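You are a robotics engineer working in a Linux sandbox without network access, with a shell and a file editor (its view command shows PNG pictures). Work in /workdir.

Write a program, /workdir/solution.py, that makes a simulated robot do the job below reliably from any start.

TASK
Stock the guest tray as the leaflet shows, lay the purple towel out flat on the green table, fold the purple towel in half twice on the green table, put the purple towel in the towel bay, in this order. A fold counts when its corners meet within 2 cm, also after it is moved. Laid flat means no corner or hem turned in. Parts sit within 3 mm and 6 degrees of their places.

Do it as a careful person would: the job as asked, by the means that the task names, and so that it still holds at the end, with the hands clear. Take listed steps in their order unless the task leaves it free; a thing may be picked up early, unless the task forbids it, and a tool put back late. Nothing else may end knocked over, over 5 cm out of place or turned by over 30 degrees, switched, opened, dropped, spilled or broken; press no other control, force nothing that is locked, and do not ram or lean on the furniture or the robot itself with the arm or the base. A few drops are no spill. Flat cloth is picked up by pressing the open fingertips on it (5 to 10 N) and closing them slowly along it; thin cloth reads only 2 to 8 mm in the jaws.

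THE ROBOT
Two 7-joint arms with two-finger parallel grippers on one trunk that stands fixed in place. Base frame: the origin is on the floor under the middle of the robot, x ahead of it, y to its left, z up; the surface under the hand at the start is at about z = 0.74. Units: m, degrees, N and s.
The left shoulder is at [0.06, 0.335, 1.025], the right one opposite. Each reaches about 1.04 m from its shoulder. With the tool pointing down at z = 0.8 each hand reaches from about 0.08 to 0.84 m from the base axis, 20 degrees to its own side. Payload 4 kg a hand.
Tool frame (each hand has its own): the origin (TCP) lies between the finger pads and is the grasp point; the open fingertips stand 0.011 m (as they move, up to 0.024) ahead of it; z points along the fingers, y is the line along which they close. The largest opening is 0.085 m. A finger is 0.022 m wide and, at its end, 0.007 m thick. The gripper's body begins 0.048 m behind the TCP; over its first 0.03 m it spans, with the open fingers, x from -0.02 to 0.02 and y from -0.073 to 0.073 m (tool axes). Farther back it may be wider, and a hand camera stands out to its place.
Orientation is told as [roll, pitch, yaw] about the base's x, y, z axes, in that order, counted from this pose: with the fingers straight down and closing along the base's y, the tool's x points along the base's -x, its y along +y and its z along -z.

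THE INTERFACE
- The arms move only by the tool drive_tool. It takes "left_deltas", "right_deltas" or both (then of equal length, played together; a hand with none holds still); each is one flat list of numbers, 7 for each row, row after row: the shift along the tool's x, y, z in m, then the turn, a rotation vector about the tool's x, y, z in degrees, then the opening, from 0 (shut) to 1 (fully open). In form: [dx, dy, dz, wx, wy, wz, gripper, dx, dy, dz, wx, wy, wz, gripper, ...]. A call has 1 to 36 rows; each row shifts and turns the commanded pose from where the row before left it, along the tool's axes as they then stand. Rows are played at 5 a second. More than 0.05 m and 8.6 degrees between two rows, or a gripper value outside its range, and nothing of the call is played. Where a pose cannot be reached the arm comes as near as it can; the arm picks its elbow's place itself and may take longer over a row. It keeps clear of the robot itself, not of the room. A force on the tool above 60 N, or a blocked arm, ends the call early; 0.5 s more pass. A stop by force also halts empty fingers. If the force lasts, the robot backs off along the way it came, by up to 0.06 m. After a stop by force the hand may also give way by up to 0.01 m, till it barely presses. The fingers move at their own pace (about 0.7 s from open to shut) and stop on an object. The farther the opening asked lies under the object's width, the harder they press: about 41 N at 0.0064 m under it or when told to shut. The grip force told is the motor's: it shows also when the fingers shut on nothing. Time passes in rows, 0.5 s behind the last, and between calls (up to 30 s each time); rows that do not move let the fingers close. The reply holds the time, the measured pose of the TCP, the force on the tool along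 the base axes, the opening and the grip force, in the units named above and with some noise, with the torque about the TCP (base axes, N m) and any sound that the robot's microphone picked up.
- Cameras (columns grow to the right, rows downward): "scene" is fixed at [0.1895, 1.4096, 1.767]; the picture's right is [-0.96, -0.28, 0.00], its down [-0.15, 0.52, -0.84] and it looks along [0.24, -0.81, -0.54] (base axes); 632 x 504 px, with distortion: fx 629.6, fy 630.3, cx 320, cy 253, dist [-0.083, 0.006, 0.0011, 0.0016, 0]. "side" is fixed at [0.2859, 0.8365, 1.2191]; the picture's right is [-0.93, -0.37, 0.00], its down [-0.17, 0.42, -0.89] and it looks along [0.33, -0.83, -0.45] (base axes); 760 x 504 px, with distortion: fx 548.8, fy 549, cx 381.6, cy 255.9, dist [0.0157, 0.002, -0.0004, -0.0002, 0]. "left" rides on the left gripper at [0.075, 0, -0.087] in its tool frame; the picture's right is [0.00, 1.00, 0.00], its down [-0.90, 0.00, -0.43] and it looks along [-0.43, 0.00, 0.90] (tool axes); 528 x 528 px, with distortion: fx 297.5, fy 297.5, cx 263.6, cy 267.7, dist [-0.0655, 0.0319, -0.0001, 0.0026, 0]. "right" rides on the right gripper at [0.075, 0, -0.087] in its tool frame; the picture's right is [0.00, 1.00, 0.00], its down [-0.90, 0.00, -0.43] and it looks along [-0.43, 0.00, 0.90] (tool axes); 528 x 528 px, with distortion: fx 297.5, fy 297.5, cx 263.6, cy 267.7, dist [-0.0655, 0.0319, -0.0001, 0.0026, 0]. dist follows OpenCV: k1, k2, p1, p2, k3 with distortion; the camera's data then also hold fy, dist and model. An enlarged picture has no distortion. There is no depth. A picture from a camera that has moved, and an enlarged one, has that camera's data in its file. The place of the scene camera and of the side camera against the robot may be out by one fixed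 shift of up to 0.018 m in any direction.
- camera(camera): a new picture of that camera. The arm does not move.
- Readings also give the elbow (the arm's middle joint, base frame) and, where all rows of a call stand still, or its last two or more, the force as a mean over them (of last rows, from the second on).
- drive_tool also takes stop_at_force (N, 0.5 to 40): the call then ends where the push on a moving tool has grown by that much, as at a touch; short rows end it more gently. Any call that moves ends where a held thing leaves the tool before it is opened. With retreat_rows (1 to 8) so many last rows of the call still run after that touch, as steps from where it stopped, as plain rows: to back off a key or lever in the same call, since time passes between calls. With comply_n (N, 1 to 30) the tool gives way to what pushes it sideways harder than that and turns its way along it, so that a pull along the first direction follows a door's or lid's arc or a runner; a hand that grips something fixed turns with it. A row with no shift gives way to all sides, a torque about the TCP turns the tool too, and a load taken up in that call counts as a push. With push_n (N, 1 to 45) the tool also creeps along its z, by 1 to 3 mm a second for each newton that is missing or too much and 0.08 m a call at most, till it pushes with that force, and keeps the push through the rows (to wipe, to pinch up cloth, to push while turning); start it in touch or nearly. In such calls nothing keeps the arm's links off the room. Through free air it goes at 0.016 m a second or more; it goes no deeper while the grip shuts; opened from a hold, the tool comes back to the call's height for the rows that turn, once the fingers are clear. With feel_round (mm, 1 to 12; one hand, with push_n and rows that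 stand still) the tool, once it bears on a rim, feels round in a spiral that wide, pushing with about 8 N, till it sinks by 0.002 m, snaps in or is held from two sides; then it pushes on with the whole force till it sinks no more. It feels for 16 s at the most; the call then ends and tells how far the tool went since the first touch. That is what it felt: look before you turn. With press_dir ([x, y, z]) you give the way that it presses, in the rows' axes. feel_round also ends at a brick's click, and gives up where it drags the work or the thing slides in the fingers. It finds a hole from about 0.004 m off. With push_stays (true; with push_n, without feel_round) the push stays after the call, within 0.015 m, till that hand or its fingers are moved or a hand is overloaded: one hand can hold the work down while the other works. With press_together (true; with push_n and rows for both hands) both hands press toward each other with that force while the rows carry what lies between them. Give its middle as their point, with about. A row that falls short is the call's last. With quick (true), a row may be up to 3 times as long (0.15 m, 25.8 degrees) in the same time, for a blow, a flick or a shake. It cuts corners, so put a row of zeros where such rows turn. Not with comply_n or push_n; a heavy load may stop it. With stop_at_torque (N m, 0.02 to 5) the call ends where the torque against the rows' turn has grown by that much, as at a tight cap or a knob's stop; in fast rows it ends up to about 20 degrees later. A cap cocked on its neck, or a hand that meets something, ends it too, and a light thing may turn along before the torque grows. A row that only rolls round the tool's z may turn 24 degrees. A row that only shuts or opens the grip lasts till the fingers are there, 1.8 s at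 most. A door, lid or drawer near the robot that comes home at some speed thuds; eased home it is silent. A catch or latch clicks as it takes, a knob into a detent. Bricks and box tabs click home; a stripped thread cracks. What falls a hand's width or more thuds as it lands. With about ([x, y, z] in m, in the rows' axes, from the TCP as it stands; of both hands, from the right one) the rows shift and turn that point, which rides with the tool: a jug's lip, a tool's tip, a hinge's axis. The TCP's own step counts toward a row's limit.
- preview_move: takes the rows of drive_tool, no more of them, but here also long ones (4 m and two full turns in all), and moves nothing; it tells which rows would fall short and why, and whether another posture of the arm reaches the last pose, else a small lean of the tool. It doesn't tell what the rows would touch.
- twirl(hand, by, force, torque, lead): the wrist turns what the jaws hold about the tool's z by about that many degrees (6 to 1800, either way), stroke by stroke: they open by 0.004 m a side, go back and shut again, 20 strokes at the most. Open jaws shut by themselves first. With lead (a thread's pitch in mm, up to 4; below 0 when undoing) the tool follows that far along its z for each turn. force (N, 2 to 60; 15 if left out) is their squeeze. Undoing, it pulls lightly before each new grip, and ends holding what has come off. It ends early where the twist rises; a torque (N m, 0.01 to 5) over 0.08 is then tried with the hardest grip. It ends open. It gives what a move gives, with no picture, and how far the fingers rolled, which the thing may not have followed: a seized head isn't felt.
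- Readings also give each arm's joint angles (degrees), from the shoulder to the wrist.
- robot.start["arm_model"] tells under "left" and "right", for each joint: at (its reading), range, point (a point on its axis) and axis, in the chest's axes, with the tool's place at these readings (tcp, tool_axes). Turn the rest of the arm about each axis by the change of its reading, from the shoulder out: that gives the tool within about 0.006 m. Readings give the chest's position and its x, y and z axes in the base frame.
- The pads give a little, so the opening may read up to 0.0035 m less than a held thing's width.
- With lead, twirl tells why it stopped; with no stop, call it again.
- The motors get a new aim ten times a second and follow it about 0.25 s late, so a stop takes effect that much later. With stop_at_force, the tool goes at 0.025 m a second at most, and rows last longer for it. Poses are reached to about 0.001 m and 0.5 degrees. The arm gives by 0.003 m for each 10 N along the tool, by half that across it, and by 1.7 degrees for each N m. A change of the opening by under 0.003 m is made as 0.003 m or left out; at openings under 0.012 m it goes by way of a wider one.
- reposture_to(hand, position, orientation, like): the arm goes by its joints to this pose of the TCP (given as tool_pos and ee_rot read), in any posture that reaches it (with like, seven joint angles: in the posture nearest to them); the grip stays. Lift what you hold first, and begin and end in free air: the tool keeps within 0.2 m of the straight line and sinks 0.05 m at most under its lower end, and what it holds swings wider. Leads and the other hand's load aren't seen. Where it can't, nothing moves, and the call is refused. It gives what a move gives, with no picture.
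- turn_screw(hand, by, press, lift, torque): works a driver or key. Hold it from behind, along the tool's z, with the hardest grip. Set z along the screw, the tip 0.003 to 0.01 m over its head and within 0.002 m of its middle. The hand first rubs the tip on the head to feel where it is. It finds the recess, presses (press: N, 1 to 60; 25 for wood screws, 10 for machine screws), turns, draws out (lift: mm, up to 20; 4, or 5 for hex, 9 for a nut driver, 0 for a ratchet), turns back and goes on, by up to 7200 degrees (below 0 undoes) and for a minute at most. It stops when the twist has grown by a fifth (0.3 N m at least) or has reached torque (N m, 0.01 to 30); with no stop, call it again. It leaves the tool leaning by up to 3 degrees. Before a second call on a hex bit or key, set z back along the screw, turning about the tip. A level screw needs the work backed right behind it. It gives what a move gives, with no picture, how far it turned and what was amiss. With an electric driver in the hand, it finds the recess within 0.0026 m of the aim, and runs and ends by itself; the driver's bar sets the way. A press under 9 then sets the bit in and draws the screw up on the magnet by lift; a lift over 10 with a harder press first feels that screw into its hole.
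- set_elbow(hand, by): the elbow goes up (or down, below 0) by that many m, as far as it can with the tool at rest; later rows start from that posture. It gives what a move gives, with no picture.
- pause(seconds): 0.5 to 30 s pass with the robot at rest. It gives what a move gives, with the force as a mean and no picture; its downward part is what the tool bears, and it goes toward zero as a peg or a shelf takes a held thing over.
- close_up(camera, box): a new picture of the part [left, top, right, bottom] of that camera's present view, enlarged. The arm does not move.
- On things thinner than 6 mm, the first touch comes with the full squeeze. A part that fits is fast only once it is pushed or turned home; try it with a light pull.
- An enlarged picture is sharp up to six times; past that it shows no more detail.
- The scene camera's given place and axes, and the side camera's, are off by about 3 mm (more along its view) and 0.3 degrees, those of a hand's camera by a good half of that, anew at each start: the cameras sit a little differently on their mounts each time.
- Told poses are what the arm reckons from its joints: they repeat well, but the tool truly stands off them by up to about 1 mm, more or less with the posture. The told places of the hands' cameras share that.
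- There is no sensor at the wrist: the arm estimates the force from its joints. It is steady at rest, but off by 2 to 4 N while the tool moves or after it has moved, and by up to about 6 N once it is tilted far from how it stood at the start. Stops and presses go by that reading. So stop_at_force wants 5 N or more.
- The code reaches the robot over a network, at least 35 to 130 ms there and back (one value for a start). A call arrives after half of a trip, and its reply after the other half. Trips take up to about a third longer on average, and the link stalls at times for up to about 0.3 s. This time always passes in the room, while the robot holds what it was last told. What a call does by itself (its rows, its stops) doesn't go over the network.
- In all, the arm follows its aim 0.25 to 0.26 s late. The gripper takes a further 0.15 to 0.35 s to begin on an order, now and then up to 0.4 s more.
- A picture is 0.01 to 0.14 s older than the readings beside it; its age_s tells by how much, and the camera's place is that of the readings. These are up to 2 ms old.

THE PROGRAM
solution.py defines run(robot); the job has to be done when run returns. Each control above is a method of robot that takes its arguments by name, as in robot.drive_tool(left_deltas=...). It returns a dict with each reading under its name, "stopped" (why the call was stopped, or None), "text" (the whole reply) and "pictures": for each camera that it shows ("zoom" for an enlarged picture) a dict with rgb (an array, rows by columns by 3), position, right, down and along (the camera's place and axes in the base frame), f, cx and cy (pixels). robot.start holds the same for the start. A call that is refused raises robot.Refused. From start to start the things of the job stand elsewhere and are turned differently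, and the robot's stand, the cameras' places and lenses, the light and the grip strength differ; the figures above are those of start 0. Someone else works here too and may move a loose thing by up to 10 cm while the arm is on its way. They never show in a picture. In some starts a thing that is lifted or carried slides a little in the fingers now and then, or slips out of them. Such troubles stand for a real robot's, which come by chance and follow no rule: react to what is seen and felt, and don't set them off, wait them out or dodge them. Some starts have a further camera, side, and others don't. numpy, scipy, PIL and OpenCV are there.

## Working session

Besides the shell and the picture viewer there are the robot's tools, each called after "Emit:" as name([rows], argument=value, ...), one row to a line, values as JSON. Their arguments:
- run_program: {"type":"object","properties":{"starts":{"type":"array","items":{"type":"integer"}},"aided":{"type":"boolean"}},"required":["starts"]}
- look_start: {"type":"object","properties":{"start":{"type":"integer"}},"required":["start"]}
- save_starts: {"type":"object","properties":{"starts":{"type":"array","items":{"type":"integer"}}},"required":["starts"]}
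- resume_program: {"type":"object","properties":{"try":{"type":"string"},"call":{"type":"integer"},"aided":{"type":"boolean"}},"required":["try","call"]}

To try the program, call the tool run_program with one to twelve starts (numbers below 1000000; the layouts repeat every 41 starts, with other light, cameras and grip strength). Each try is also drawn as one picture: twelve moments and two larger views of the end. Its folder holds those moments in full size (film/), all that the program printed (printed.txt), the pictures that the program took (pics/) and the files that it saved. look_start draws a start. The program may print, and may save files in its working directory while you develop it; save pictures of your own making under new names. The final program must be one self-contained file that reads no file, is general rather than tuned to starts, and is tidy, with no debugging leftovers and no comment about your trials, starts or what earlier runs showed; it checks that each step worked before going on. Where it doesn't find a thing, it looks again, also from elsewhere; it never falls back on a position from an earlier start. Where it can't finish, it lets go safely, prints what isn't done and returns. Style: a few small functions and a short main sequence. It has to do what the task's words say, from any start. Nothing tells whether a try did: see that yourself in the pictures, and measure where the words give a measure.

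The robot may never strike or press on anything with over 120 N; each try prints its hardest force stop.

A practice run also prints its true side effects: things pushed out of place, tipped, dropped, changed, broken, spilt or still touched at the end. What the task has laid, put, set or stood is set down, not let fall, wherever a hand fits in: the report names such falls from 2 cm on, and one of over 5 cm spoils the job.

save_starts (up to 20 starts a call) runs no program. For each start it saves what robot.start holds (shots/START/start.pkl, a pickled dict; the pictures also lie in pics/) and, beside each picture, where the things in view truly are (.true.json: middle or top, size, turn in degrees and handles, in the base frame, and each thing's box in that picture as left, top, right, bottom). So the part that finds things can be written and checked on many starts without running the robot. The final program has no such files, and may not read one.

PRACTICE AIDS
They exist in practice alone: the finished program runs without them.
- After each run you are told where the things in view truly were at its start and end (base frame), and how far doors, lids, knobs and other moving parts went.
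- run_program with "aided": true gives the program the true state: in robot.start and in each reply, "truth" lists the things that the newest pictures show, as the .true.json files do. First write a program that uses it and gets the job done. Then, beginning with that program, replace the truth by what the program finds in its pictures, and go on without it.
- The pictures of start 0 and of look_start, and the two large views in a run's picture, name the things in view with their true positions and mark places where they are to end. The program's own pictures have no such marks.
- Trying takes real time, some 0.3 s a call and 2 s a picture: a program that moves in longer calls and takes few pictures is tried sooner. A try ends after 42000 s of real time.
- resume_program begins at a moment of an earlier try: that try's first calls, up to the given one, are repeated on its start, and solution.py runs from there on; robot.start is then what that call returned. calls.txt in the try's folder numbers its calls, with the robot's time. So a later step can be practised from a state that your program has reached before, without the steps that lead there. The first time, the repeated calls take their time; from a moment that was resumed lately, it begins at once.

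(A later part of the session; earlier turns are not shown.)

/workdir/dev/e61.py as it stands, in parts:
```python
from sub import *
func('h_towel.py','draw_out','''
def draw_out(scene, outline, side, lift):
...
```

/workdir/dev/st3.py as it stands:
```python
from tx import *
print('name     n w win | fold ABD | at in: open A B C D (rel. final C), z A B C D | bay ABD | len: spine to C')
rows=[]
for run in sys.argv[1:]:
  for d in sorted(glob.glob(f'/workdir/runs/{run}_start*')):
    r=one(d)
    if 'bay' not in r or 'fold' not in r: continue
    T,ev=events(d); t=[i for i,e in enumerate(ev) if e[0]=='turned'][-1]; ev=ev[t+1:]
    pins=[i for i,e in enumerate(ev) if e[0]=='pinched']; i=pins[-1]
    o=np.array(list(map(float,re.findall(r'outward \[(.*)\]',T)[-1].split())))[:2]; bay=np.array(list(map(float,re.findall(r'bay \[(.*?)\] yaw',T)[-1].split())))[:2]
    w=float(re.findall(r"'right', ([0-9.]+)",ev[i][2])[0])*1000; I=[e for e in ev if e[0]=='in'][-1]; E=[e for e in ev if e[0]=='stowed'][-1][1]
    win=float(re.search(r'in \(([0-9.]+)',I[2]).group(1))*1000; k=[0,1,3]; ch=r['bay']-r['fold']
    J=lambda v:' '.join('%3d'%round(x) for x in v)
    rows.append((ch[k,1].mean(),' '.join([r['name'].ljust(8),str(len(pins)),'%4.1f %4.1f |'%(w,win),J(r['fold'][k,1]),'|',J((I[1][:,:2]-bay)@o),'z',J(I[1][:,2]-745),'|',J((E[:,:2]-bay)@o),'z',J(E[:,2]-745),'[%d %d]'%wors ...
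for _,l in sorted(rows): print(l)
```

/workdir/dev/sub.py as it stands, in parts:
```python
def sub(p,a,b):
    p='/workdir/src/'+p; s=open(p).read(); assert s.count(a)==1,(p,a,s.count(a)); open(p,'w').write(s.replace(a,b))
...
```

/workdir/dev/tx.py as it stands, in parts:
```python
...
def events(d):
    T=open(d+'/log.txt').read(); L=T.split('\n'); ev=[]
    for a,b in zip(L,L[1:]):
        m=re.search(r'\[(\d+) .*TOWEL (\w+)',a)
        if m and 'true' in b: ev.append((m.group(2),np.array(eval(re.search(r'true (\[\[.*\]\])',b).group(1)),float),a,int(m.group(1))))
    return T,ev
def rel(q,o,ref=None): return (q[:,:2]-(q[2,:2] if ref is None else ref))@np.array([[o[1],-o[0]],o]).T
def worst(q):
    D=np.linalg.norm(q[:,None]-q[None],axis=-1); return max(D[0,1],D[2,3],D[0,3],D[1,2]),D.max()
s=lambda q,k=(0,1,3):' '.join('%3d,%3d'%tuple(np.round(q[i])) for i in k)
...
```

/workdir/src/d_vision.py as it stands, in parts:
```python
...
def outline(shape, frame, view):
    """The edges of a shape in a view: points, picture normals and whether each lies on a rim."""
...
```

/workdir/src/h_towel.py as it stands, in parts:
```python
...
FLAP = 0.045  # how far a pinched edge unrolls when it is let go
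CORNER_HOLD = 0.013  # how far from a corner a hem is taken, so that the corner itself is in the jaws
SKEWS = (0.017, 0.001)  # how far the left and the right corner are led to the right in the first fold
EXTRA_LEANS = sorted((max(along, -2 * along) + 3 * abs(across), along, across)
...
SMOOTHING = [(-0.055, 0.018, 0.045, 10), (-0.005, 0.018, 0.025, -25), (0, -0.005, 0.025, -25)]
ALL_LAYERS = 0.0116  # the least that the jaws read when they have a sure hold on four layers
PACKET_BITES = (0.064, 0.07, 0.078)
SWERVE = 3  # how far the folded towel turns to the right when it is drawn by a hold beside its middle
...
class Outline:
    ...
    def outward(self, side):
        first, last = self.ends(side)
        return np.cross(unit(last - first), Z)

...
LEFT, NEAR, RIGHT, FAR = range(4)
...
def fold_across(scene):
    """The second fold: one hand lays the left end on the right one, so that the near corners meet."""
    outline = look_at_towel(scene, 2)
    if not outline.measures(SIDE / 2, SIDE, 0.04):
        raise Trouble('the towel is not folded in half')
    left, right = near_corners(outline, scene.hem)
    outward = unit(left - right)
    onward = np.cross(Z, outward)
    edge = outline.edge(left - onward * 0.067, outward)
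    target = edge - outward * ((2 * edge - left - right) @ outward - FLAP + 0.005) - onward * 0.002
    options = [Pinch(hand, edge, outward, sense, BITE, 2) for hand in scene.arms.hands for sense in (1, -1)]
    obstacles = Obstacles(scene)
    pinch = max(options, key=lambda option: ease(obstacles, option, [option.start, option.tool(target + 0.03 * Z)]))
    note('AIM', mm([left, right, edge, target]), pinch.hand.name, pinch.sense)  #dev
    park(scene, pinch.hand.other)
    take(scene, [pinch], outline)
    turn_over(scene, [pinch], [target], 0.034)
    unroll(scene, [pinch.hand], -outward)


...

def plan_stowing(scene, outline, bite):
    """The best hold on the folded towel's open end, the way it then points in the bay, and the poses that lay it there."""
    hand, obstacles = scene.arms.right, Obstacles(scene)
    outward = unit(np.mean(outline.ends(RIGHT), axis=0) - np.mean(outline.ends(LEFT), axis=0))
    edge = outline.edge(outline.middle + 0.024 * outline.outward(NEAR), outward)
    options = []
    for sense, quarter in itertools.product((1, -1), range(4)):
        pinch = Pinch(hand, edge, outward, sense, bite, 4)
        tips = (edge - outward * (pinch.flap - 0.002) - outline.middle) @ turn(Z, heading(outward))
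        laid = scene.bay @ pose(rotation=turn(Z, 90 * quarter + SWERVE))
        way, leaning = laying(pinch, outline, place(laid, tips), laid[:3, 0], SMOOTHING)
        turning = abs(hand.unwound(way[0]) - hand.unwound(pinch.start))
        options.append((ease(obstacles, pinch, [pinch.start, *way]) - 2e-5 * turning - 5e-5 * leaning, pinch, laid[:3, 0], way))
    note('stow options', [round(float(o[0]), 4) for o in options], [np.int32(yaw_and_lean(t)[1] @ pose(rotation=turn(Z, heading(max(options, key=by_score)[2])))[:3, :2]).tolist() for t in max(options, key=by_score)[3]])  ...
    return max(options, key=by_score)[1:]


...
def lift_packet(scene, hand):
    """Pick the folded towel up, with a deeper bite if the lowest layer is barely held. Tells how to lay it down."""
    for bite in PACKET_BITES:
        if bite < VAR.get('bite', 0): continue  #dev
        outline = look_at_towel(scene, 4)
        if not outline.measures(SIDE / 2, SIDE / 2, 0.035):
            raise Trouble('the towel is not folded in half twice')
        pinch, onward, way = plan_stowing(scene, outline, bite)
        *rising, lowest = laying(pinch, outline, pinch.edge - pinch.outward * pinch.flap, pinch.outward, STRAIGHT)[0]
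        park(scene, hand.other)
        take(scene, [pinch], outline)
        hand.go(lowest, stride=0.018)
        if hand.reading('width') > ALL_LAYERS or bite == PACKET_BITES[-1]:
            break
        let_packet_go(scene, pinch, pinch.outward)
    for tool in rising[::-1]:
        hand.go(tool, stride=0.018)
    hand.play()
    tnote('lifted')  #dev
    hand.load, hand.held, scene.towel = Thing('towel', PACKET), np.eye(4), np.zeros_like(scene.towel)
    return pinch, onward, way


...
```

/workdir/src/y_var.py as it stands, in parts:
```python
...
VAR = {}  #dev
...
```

```bash
cd /workdir/dev && cat oh.py && python3 oh.py 063 064 067 070 076 077
```

```text
# overhang of the upper layers, as the pictures tell it, against the stow pinch
import sys,pickle,re,glob,types; sys.path.insert(0,'/workdir/dev'); sys.path.insert(0,'/workdir')
import solution as S, numpy as np
from tx import one,events
def outline(f,layers):
    w=pickle.load(open(f,'rb')); vs=[]
    for rgb,pos,M,free in w['views']:
        v=S.View.__new__(S.View); v.rgb=np.float32(rgb)/200; v.position=pos; v.matrix=M; v.free=np.unpackbits(free)[:528*528].reshape(528,528); vs.append(v)
    sc=types.SimpleNamespace(towel=np.linalg.norm(S.GRID-w['towel'],axis=-1)<0.02)
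    return S.trace(sc,vs,S.LAYER*layers)
rows=[]
for run in sys.argv[1:]:
  for d in sorted(glob.glob(f'/workdir/runs/{run}_start*')):
    r=one(d)
    if 'bay' not in r: continue
    T,ev=events(d); i=[k for k,e in enumerate(ev) if e[0]=='turned'][-1]
    a=[e for e in ev[:i] if e[0]=='look'][-1]; b=[e for e in ev[i:] if e[0]=='look'][0]; p=[e for e in ev[i:] if e[0]=='pinched'][0]
    s,k=outline(d+'/w%03d.pkl'%a[3],2),outline(d+'/w%03d.pkl'%b[3],4)
    o=S.unit(np.mean(k.ends(S.RIGHT),0)-np.mean(k.ends(S.LEFT),0)); n=k.outward(S.NEAR)
    h=[(k.edge(k.middle+t*n,o)-s.edge(k.middle+t*n,o))@o*1000 for t in (0.06,0.024,-0.02,-0.06)]
    rows.append((h[1],r['name'],np.int32(np.round(h)),re.findall(r"', ([0-9.]+)",p[2])[0],np.int32(r['fold'][[0,1,3],1]),np.int32((r['bay']-r['fold'])[[0,1,3],1])))
for _,*r in sorted(rows): print(r[0].ljust(8),'overhang near..far',r[1],'w',r[2].ljust(6),'before',r[3],'change',r[4])
076_568  overhang near..far [ 0 -2 -1 -3] w 0.012  before [-12  -7  -4] change [ 2 -3 12]
076_563  overhang near..far [ 1 -1 -3 -5] w 0.0115 before [0 9 0] change [ 8  0 13]
070_507  overhang near..far [ 4 -1 -2 -5] w 0.0133 before [ 3 -1 -3] change [3 0 7]
077_597  overhang near..far [ 3  0 -1 -3] w 0.012  before [ 4 12  9] change [ 8 12 11]
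076_533  overhang near..far [ 1  0  0 -1] w 0.0127 before [3 4 1] change [ 2 -1  8]
076_565  overhang near..far [ 2  0 -2 -4] w 0.0129 before [6 2 0] change [ 0 -5  6]
077_574  overhang near..far [ 0  0  0 -3] w 0.0119 before [4 0 2] change [-1 -2  7]
070_520  overhang near..far [ 0  0  0 -3] w 0.0129 before [7 1 4] change [-1  3  4]
077_604  overhang near..far [ 2  0 -1 -4] w 0.0128 before [ 2  0 -1] change [4 3 9]
077_614  overhang near..far [ 0  1  1 -3] w 0.0129 before [-5  0  0] change [8 2 8]
077_594  overhang near..far [ 1  1  0 -3] w 0.0123 before [-7 -5 -1] change [ 1 -4 11]
070_505  overhang near..far [ 5  1  0 -2] w 0.012  before [-4  5 -3] change [-8 -8  8]
076_543  overhang near..far [ 5  1  0 -3] w 0.0129 before [0 9 1] change [-3  0  9]
070_522  overhang near..far [ 1  1  2 -1] w 0.0124 before [-11  -2  -1] change [ 1 -1  9]
076_573  overhang near..far [ 7  1 -1 -4] w 0.0128 before [-1  7  0] change [ 0 -1  8]
070_527  overhang near..far [ 6  1 -1 -2] w 0.0132 before [ 3  3 -2] change [ 2 -3  8]
077_592  overhang near..far [ 7  2  0 -2] w 0.013  before [ 6  5 -2] change [ 0 -3 11]
070_512  overhang near..far [ 6  2  0 -2] w 0.0124 before [ 5 -1 -3] change [-3 -2 12]
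070_528  overhang near..far [ 6  2  0 -3] w 0.0127 before [9 8 1] change [-1 -4  6]
064_38   overhang near..far [ 6  3  0 -3] w 0.0132 before [ 6  0 -1] change [7 8 9]
077_584  overhang near..far [ 8  3 -1 -5] w 0.0127 before [ 9  4 -3] change [-3 -3 11]
067_441  overhang near..far [ 4  3  0 -2] w 0.0129 before [9 6 2] change [-6 -6  5]
076_557  overhang near..far [ 8  3 -1 -2] w 0.0123 before [ 8 -1 -2] change [-5 -4  7]
070_525  overhang near..far [ 7  3 -1 -3] w 0.0132 before [ 4  0 -5] change [-5 -3 11]
076_539  overhang near..far [ 7  3 -2 -3] w 0.0127 before [ 5 -1 -4] change [0 1 7]
063_6    overhang near..far [ 5  4  0 -3] w 0.0125 before [ 6 -1 -1] change [0 2 8]
076_536  overhang near..far [ 7  4 -1 -4] w 0.0132 before [9 8 0] change [-4 -8  3]
077_580  overhang near..far [ 9  4 -1 -3] w 0.0131 before [12  8  0] change [-3 -7  8]
076_551  overhang near..far [ 5  4  0 -2] w 0.0124 before [ 5  3 -3] change [ 0  0 10]
077_606  overhang near..far [ 9  5 -1 -4] w 0.0129 before [ 8  1 -4] change [ 0  1 11]
077_577  overhang near..far [10  5  0 -2] w 0.0137 before [ 9  6 -4] change [-6 -8  9]
067_413  overhang near..far [10  5 -1 -3] w 0.0129 before [10 -2 -2] change [ 1 -6  8]
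070_516  overhang near..far [10  5  1  0] w 0.0127 before [6 4 0] change [ 0 -3  7]
064_10   overhang near..far [ 9  5 -1 -5] w 0.0127 before [ 7 -2 -6] change [ -8 -11   2]
067_425  overhang near..far [11  6 -2 -3] w 0.0132 before [11  5 -2] change [-15 -11   8]
064_40   overhang near..far [10  6  0 -3] w 0.0129 before [ 5 11 -2] change [-12 -12   2]
070_499  overhang near..far [10  6  2 -3] w 0.0128 before [12 11  0] change [ -7 -11   6]
063_11   overhang near..far [13  7  1 -3] w 0.0126 before [12  0 -3] change [-2  1  8]
076_553  overhang near..far [11  7  4 -2] w 0.0097 before [ 7 -3 -1] change [-6 -2  9]
070_502  overhang near..far [ 8  7  0 -3] w 0.0125 before [11  6  2] change [-1 -8  6]
076_556  overhang near..far [ 9  7  3 -3] w 0.0132 before [ 4 -2 -3] change [-4 -2  4]
067_399  overhang near..far [11  7 -2 -4] w 0.0135 before [10 -1 -4] change [-1 -2  9]
064_26   overhang near..far [10  8 -1 -4] w 0.0127 before [11  6 -3] change [-4 -5  6]
063_10   overhang near..far [ 9  8  3 -3] w 0.0137 before [14 10  1] change [-14 -16   0]
067_438  overhang near..far [10  8  1 -2] w 0.0123 before [11  5  1] change [-5 -6  6]
064_24   overhang near..far [11  8  0 -3] w 0.0128 before [ 8 -3 -5] change [ -4 -11   1]
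063_15   overhang near..far [11  9  4  1] w 0.0127 before [ 7  3 -4] change [ -7 -10   6]
064_15   overhang near..far [13  9  2 -3] w 0.0101 before [ 9  6 -5] change [193 189 199]
063_35   overhang near..far [14  9  4 -1] w 0.0135 before [18 15  3] change [-6 -5 -6]
077_609  overhang near..far [13 10  1 -2] w 0.0101 before [14  8  0] change [ 8  1 10]
070_495  overhang near..far [13 10  4 -2] w 0.0127 before [10  1 -3] change [ 0 -8  4]
063_3    overhang near..far [12 10  1 -4] w 0.0127 before [ 8 -2 -6] change [ -5 -11   0]
063_40   overhang near..far [15 10  4 -2] w 0.0132 before [19 20  1] change [ -6 -10   9]
067_445  overhang near..far [14 10  3 -3] w 0.0099 before [16  9  0] change [ 8  5 13]
077_598  overhang near..far [13 11  1 -2] w 0.0135 before [12  8 -2] change [-4 -6  6]
067_430  overhang near..far [14 11  2 -3] w 0.0104 before [14  8 -2] change [10 12 15]
064_35   overhang near..far [16 13  9  5] w 0.0107 before [21 16  2] change [14 15 22]
```

```bash
cd /workdir/dev && python3 - <<'EOF'
from sub import *
sub('h_towel.py','PACKET_BITES = (0.064, 0.07, 0.078)','PACKET_HOLDS = ((0.064, 0.024), (0.064, 0), (0.072, 0))  # the bite, and how far from the middle toward the hems')
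sub('h_towel.py','ALL_LAYERS = 0.0116','ALL_LAYERS = 0.0113')
sub('h_towel.py','def plan_stowing(scene, outline, bite):','def plan_stowing(scene, outline, bite, aside):')
sub('h_towel.py','outline.middle + 0.024 * outline.outward(NEAR)','outline.middle + aside * outline.outward(NEAR)')
sub('h_towel.py','''    for bite in PACKET_BITES:
        if bite < VAR.get('bite', 0): continue  #dev
''','''    for hold in PACKET_HOLDS:
        hold = VAR.get('hold', hold)  #dev
''')
sub('h_towel.py','plan_stowing(scene, outline, bite)\n        *rising','plan_stowing(scene, outline, *hold)\n        *rising')
sub('h_towel.py','bite == PACKET_BITES[-1]','hold == PACKET_HOLDS[-1]')
sub('h_towel.py','with a deeper bite if the lowest layer is barely held','by another hold if the lowest layer is barely held')
sub('h_towel.py','SKEWS = (0.017, 0.001)','SKEWS = (0.016, -0.002)')
sub('h_towel.py','- FLAP + 0.005)','- FLAP + 0.003)')
EOF
python3 -c "from mkvar import *; mk(dict(TOWEL, only=('bay',), attempts=1), dict(hold=(0.064,0.0)), {})"
cat > rs.py <<'EOF'
# one line for a resumed stow
from tx import *
for d in sorted(glob.glob(f'/workdir/runs/{sys.argv[1]}_*')):
    T,ev=events(d); o=np.array(list(map(float,re.findall(r'outward \[(.*)\]',T)[-1].split())))[:2]; E=[e for e in ev if e[0]=='stowed'][-1][1]
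    bay=np.array(list(map(float,re.findall(r'bay \[(.*?)\] yaw',T)[-1].split())))[:2]
    print(d[-14:],'w',[re.findall(r"'right', ([0-9.]+)",e[2])[0] for e in ev if e[0]=='pinched'],re.findall(r'in \(([0-9.]+)',T),'bay',s(rel(E,o)),'z',E[:,2]-745,'C at',round((E[2,:2]-bay)@o),'[%d %d]'%worst(rel(E,o)),re.findall('in bay (.*)',T))
EOF
```

```text
2179 solution.py
```

Emit:
resume_program(try="077_start609", call=67, aided=true)

```text
start 609: the program ran to its end; ended at 204 s after 31 calls; force stops 0; side effects: none; picture: runs/078_start609/film.png
truly, at the start (base frame, m): guest tray middle [0.744, -0.462, 0.753], turned 106.0 degrees; green rinsing cup middle [0.412, 0.356, 0.784], turned -70.0 degrees; green cup lid middle [0.5, 0.355, 0.761], turned -87.0 degrees; shampoo bottle middle [0.675, 0.248, 0.79], turned -87.0 degrees; body wash bottle middle [0.605, 0.245, 0.79], turned -87.0 degrees; white soap dish middle [0.434, 0.249, 0.756], turned 37.0 degrees; yellow soap bar middle [0.524, 0.256, 0.759], turned -87.0 degrees; toothbrush box middle [0.673, 0.383, 0.827], turned -87.0 degrees; toothbrush box middle [0.676, 0.323, 0.827], turned -87.0 degrees; purple towel middle [0.568, -0.036, 0.754], its own corners [[0.662, 0.114, 0.743], [0.411, 0.1, 0.744], [0.486, -0.182, 0.743], [0.69, -0.184, 0.758]], 63% lying open; green table top [0.77, -0.05, 0.74], turned -90.0 degrees; towel bay top [0.812, -0.442, 0.745], turned 106.0 degrees; grey parts board middle [0.557, 0.303, 0.753], turned -87.0 degrees
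truly, at the end (base frame, m): guest tray middle [0.744, -0.462, 0.753], turned 106.0 degrees; green rinsing cup middle [0.412, 0.356, 0.784], turned -70.0 degrees; green cup lid middle [0.5, 0.355, 0.761], turned -87.0 degrees; shampoo bottle middle [0.675, 0.248, 0.79], turned -87.0 degrees; body wash bottle middle [0.605, 0.245, 0.79], turned -87.0 degrees; white soap dish middle [0.434, 0.249, 0.756], turned 37.0 degrees; yellow soap bar middle [0.524, 0.256, 0.759], turned -87.0 degrees; toothbrush box middle [0.673, 0.383, 0.827], turned -87.0 degrees; toothbrush box middle [0.676, 0.323, 0.827], turned -87.0 degrees; purple towel middle [0.817, -0.439, 0.757], its own corners [[0.906, -0.511, 0.757], [0.894, -0.512, 0.766], [0.89, -0.509, 0.748], [0.9, -0.509, 0.752]], 27% lying open; green table top [0.77, -0.05, 0.74], turned -90.0 degrees; towel bay top [0.812, -0.442, 0.745], turned 106.0 degrees; grey parts board middle [0.557, 0.303, 0.753], turned -87.0 degrees
truly, parts that move: brown carton back bottom flap turns from 90 (shut) to 0 (open) degrees: 0 at the start, 0 to 0 on the way, 0 at the end; brown carton front bottom flap turns from 90 (shut) to 0 (open) degrees: 0 at the start, 0 to 0 on the way, 0 at the end; brown carton left bottom flap turns from 90 (shut) to 0 (open) degrees: 0 at the start, 0 to 0 on the way, 0 at the end
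```

Emit:
resume_program(try="076_start553", call=67, aided=true)

```text
start 553: the program ran to its end; ended at 220 s after 31 calls; force stops 0; side effects: none; picture: runs/079_start553/film.png
truly, at the start (base frame, m): guest tray middle [0.583, -0.528, 0.753], turned -41.0 degrees; green rinsing cup middle [0.57, 0.322, 0.784], turned -94.0 degrees; green cup lid middle [0.48, 0.329, 0.761], turned -94.0 degrees; shampoo bottle middle [0.641, 0.201, 0.79], turned -94.0 degrees; body wash bottle middle [0.407, 0.26, 0.79], turned 80.0 degrees; white soap dish middle [0.367, 0.346, 0.754], turned 115.0 degrees; yellow soap bar middle [0.369, 0.209, 0.758], turned 6.0 degrees; toothbrush box middle [0.656, 0.336, 0.827], turned -94.0 degrees; toothbrush box middle [0.652, 0.276, 0.827], turned -94.0 degrees; purple towel middle [0.548, -0.073, 0.754], its own corners [[0.697, 0.021, 0.743], [0.465, 0.117, 0.744], [0.411, -0.17, 0.743], [0.594, -0.26, 0.758]], 63% lying open; green table top [0.72, -0.1, 0.74], turned -90.0 degrees; towel bay top [0.537, -0.58, 0.745], turned -41.0 degrees; grey parts board middle [0.531, 0.27, 0.753], turned -94.0 degrees
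truly, at the end (base frame, m): guest tray middle [0.583, -0.528, 0.753], turned -41.0 degrees; green rinsing cup middle [0.57, 0.322, 0.784], turned -94.0 degrees; green cup lid middle [0.48, 0.329, 0.761], turned -94.0 degrees; shampoo bottle middle [0.641, 0.201, 0.79], turned -94.0 degrees; body wash bottle middle [0.407, 0.26, 0.79], turned 80.0 degrees; white soap dish middle [0.367, 0.346, 0.754], turned 115.0 degrees; yellow soap bar middle [0.369, 0.209, 0.758], turned 6.0 degrees; toothbrush box middle [0.656, 0.336, 0.827], turned -94.0 degrees; toothbrush box middle [0.652, 0.276, 0.827], turned -94.0 degrees; purple towel middle [0.53, -0.583, 0.757], its own corners [[0.424, -0.596, 0.757], [0.419, -0.58, 0.754], [0.428, -0.594, 0.748], [0.429, -0.604, 0.753]], 29% lying open; green table top [0.72, -0.1, 0.74], turned -90.0 degrees; towel bay top [0.537, -0.58, 0.745], turned -41.0 degrees; grey parts board middle [0.531, 0.27, 0.753], turned -94.0 degrees
```

```bash
cd /workdir/dev; python3 rs.py 078; python3 rs.py 079
```

```text
s/078_start609 w ['0.0119'] ['0.0101'] bay   7, 14   4,  3   3,  9 z [12. 21.  3.  7.] C at 52 [11 16] ['[-89, -98, -5] [93, 93, -5]']
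s/079_start553 w ['0.0132'] ['0.0112'] bay   2,  4  16, -5  -7,  7 z [12.  9.  3.  8.] C at 79 [16 26] ['[-97, -87, -5] [77, 74, -5]']
```

```bash
cd /workdir/dev && python3 -c "from mkvar import *; mk(dict(TOWEL, attempts=2), {}, {})"
```

```text
2179 solution.py
```

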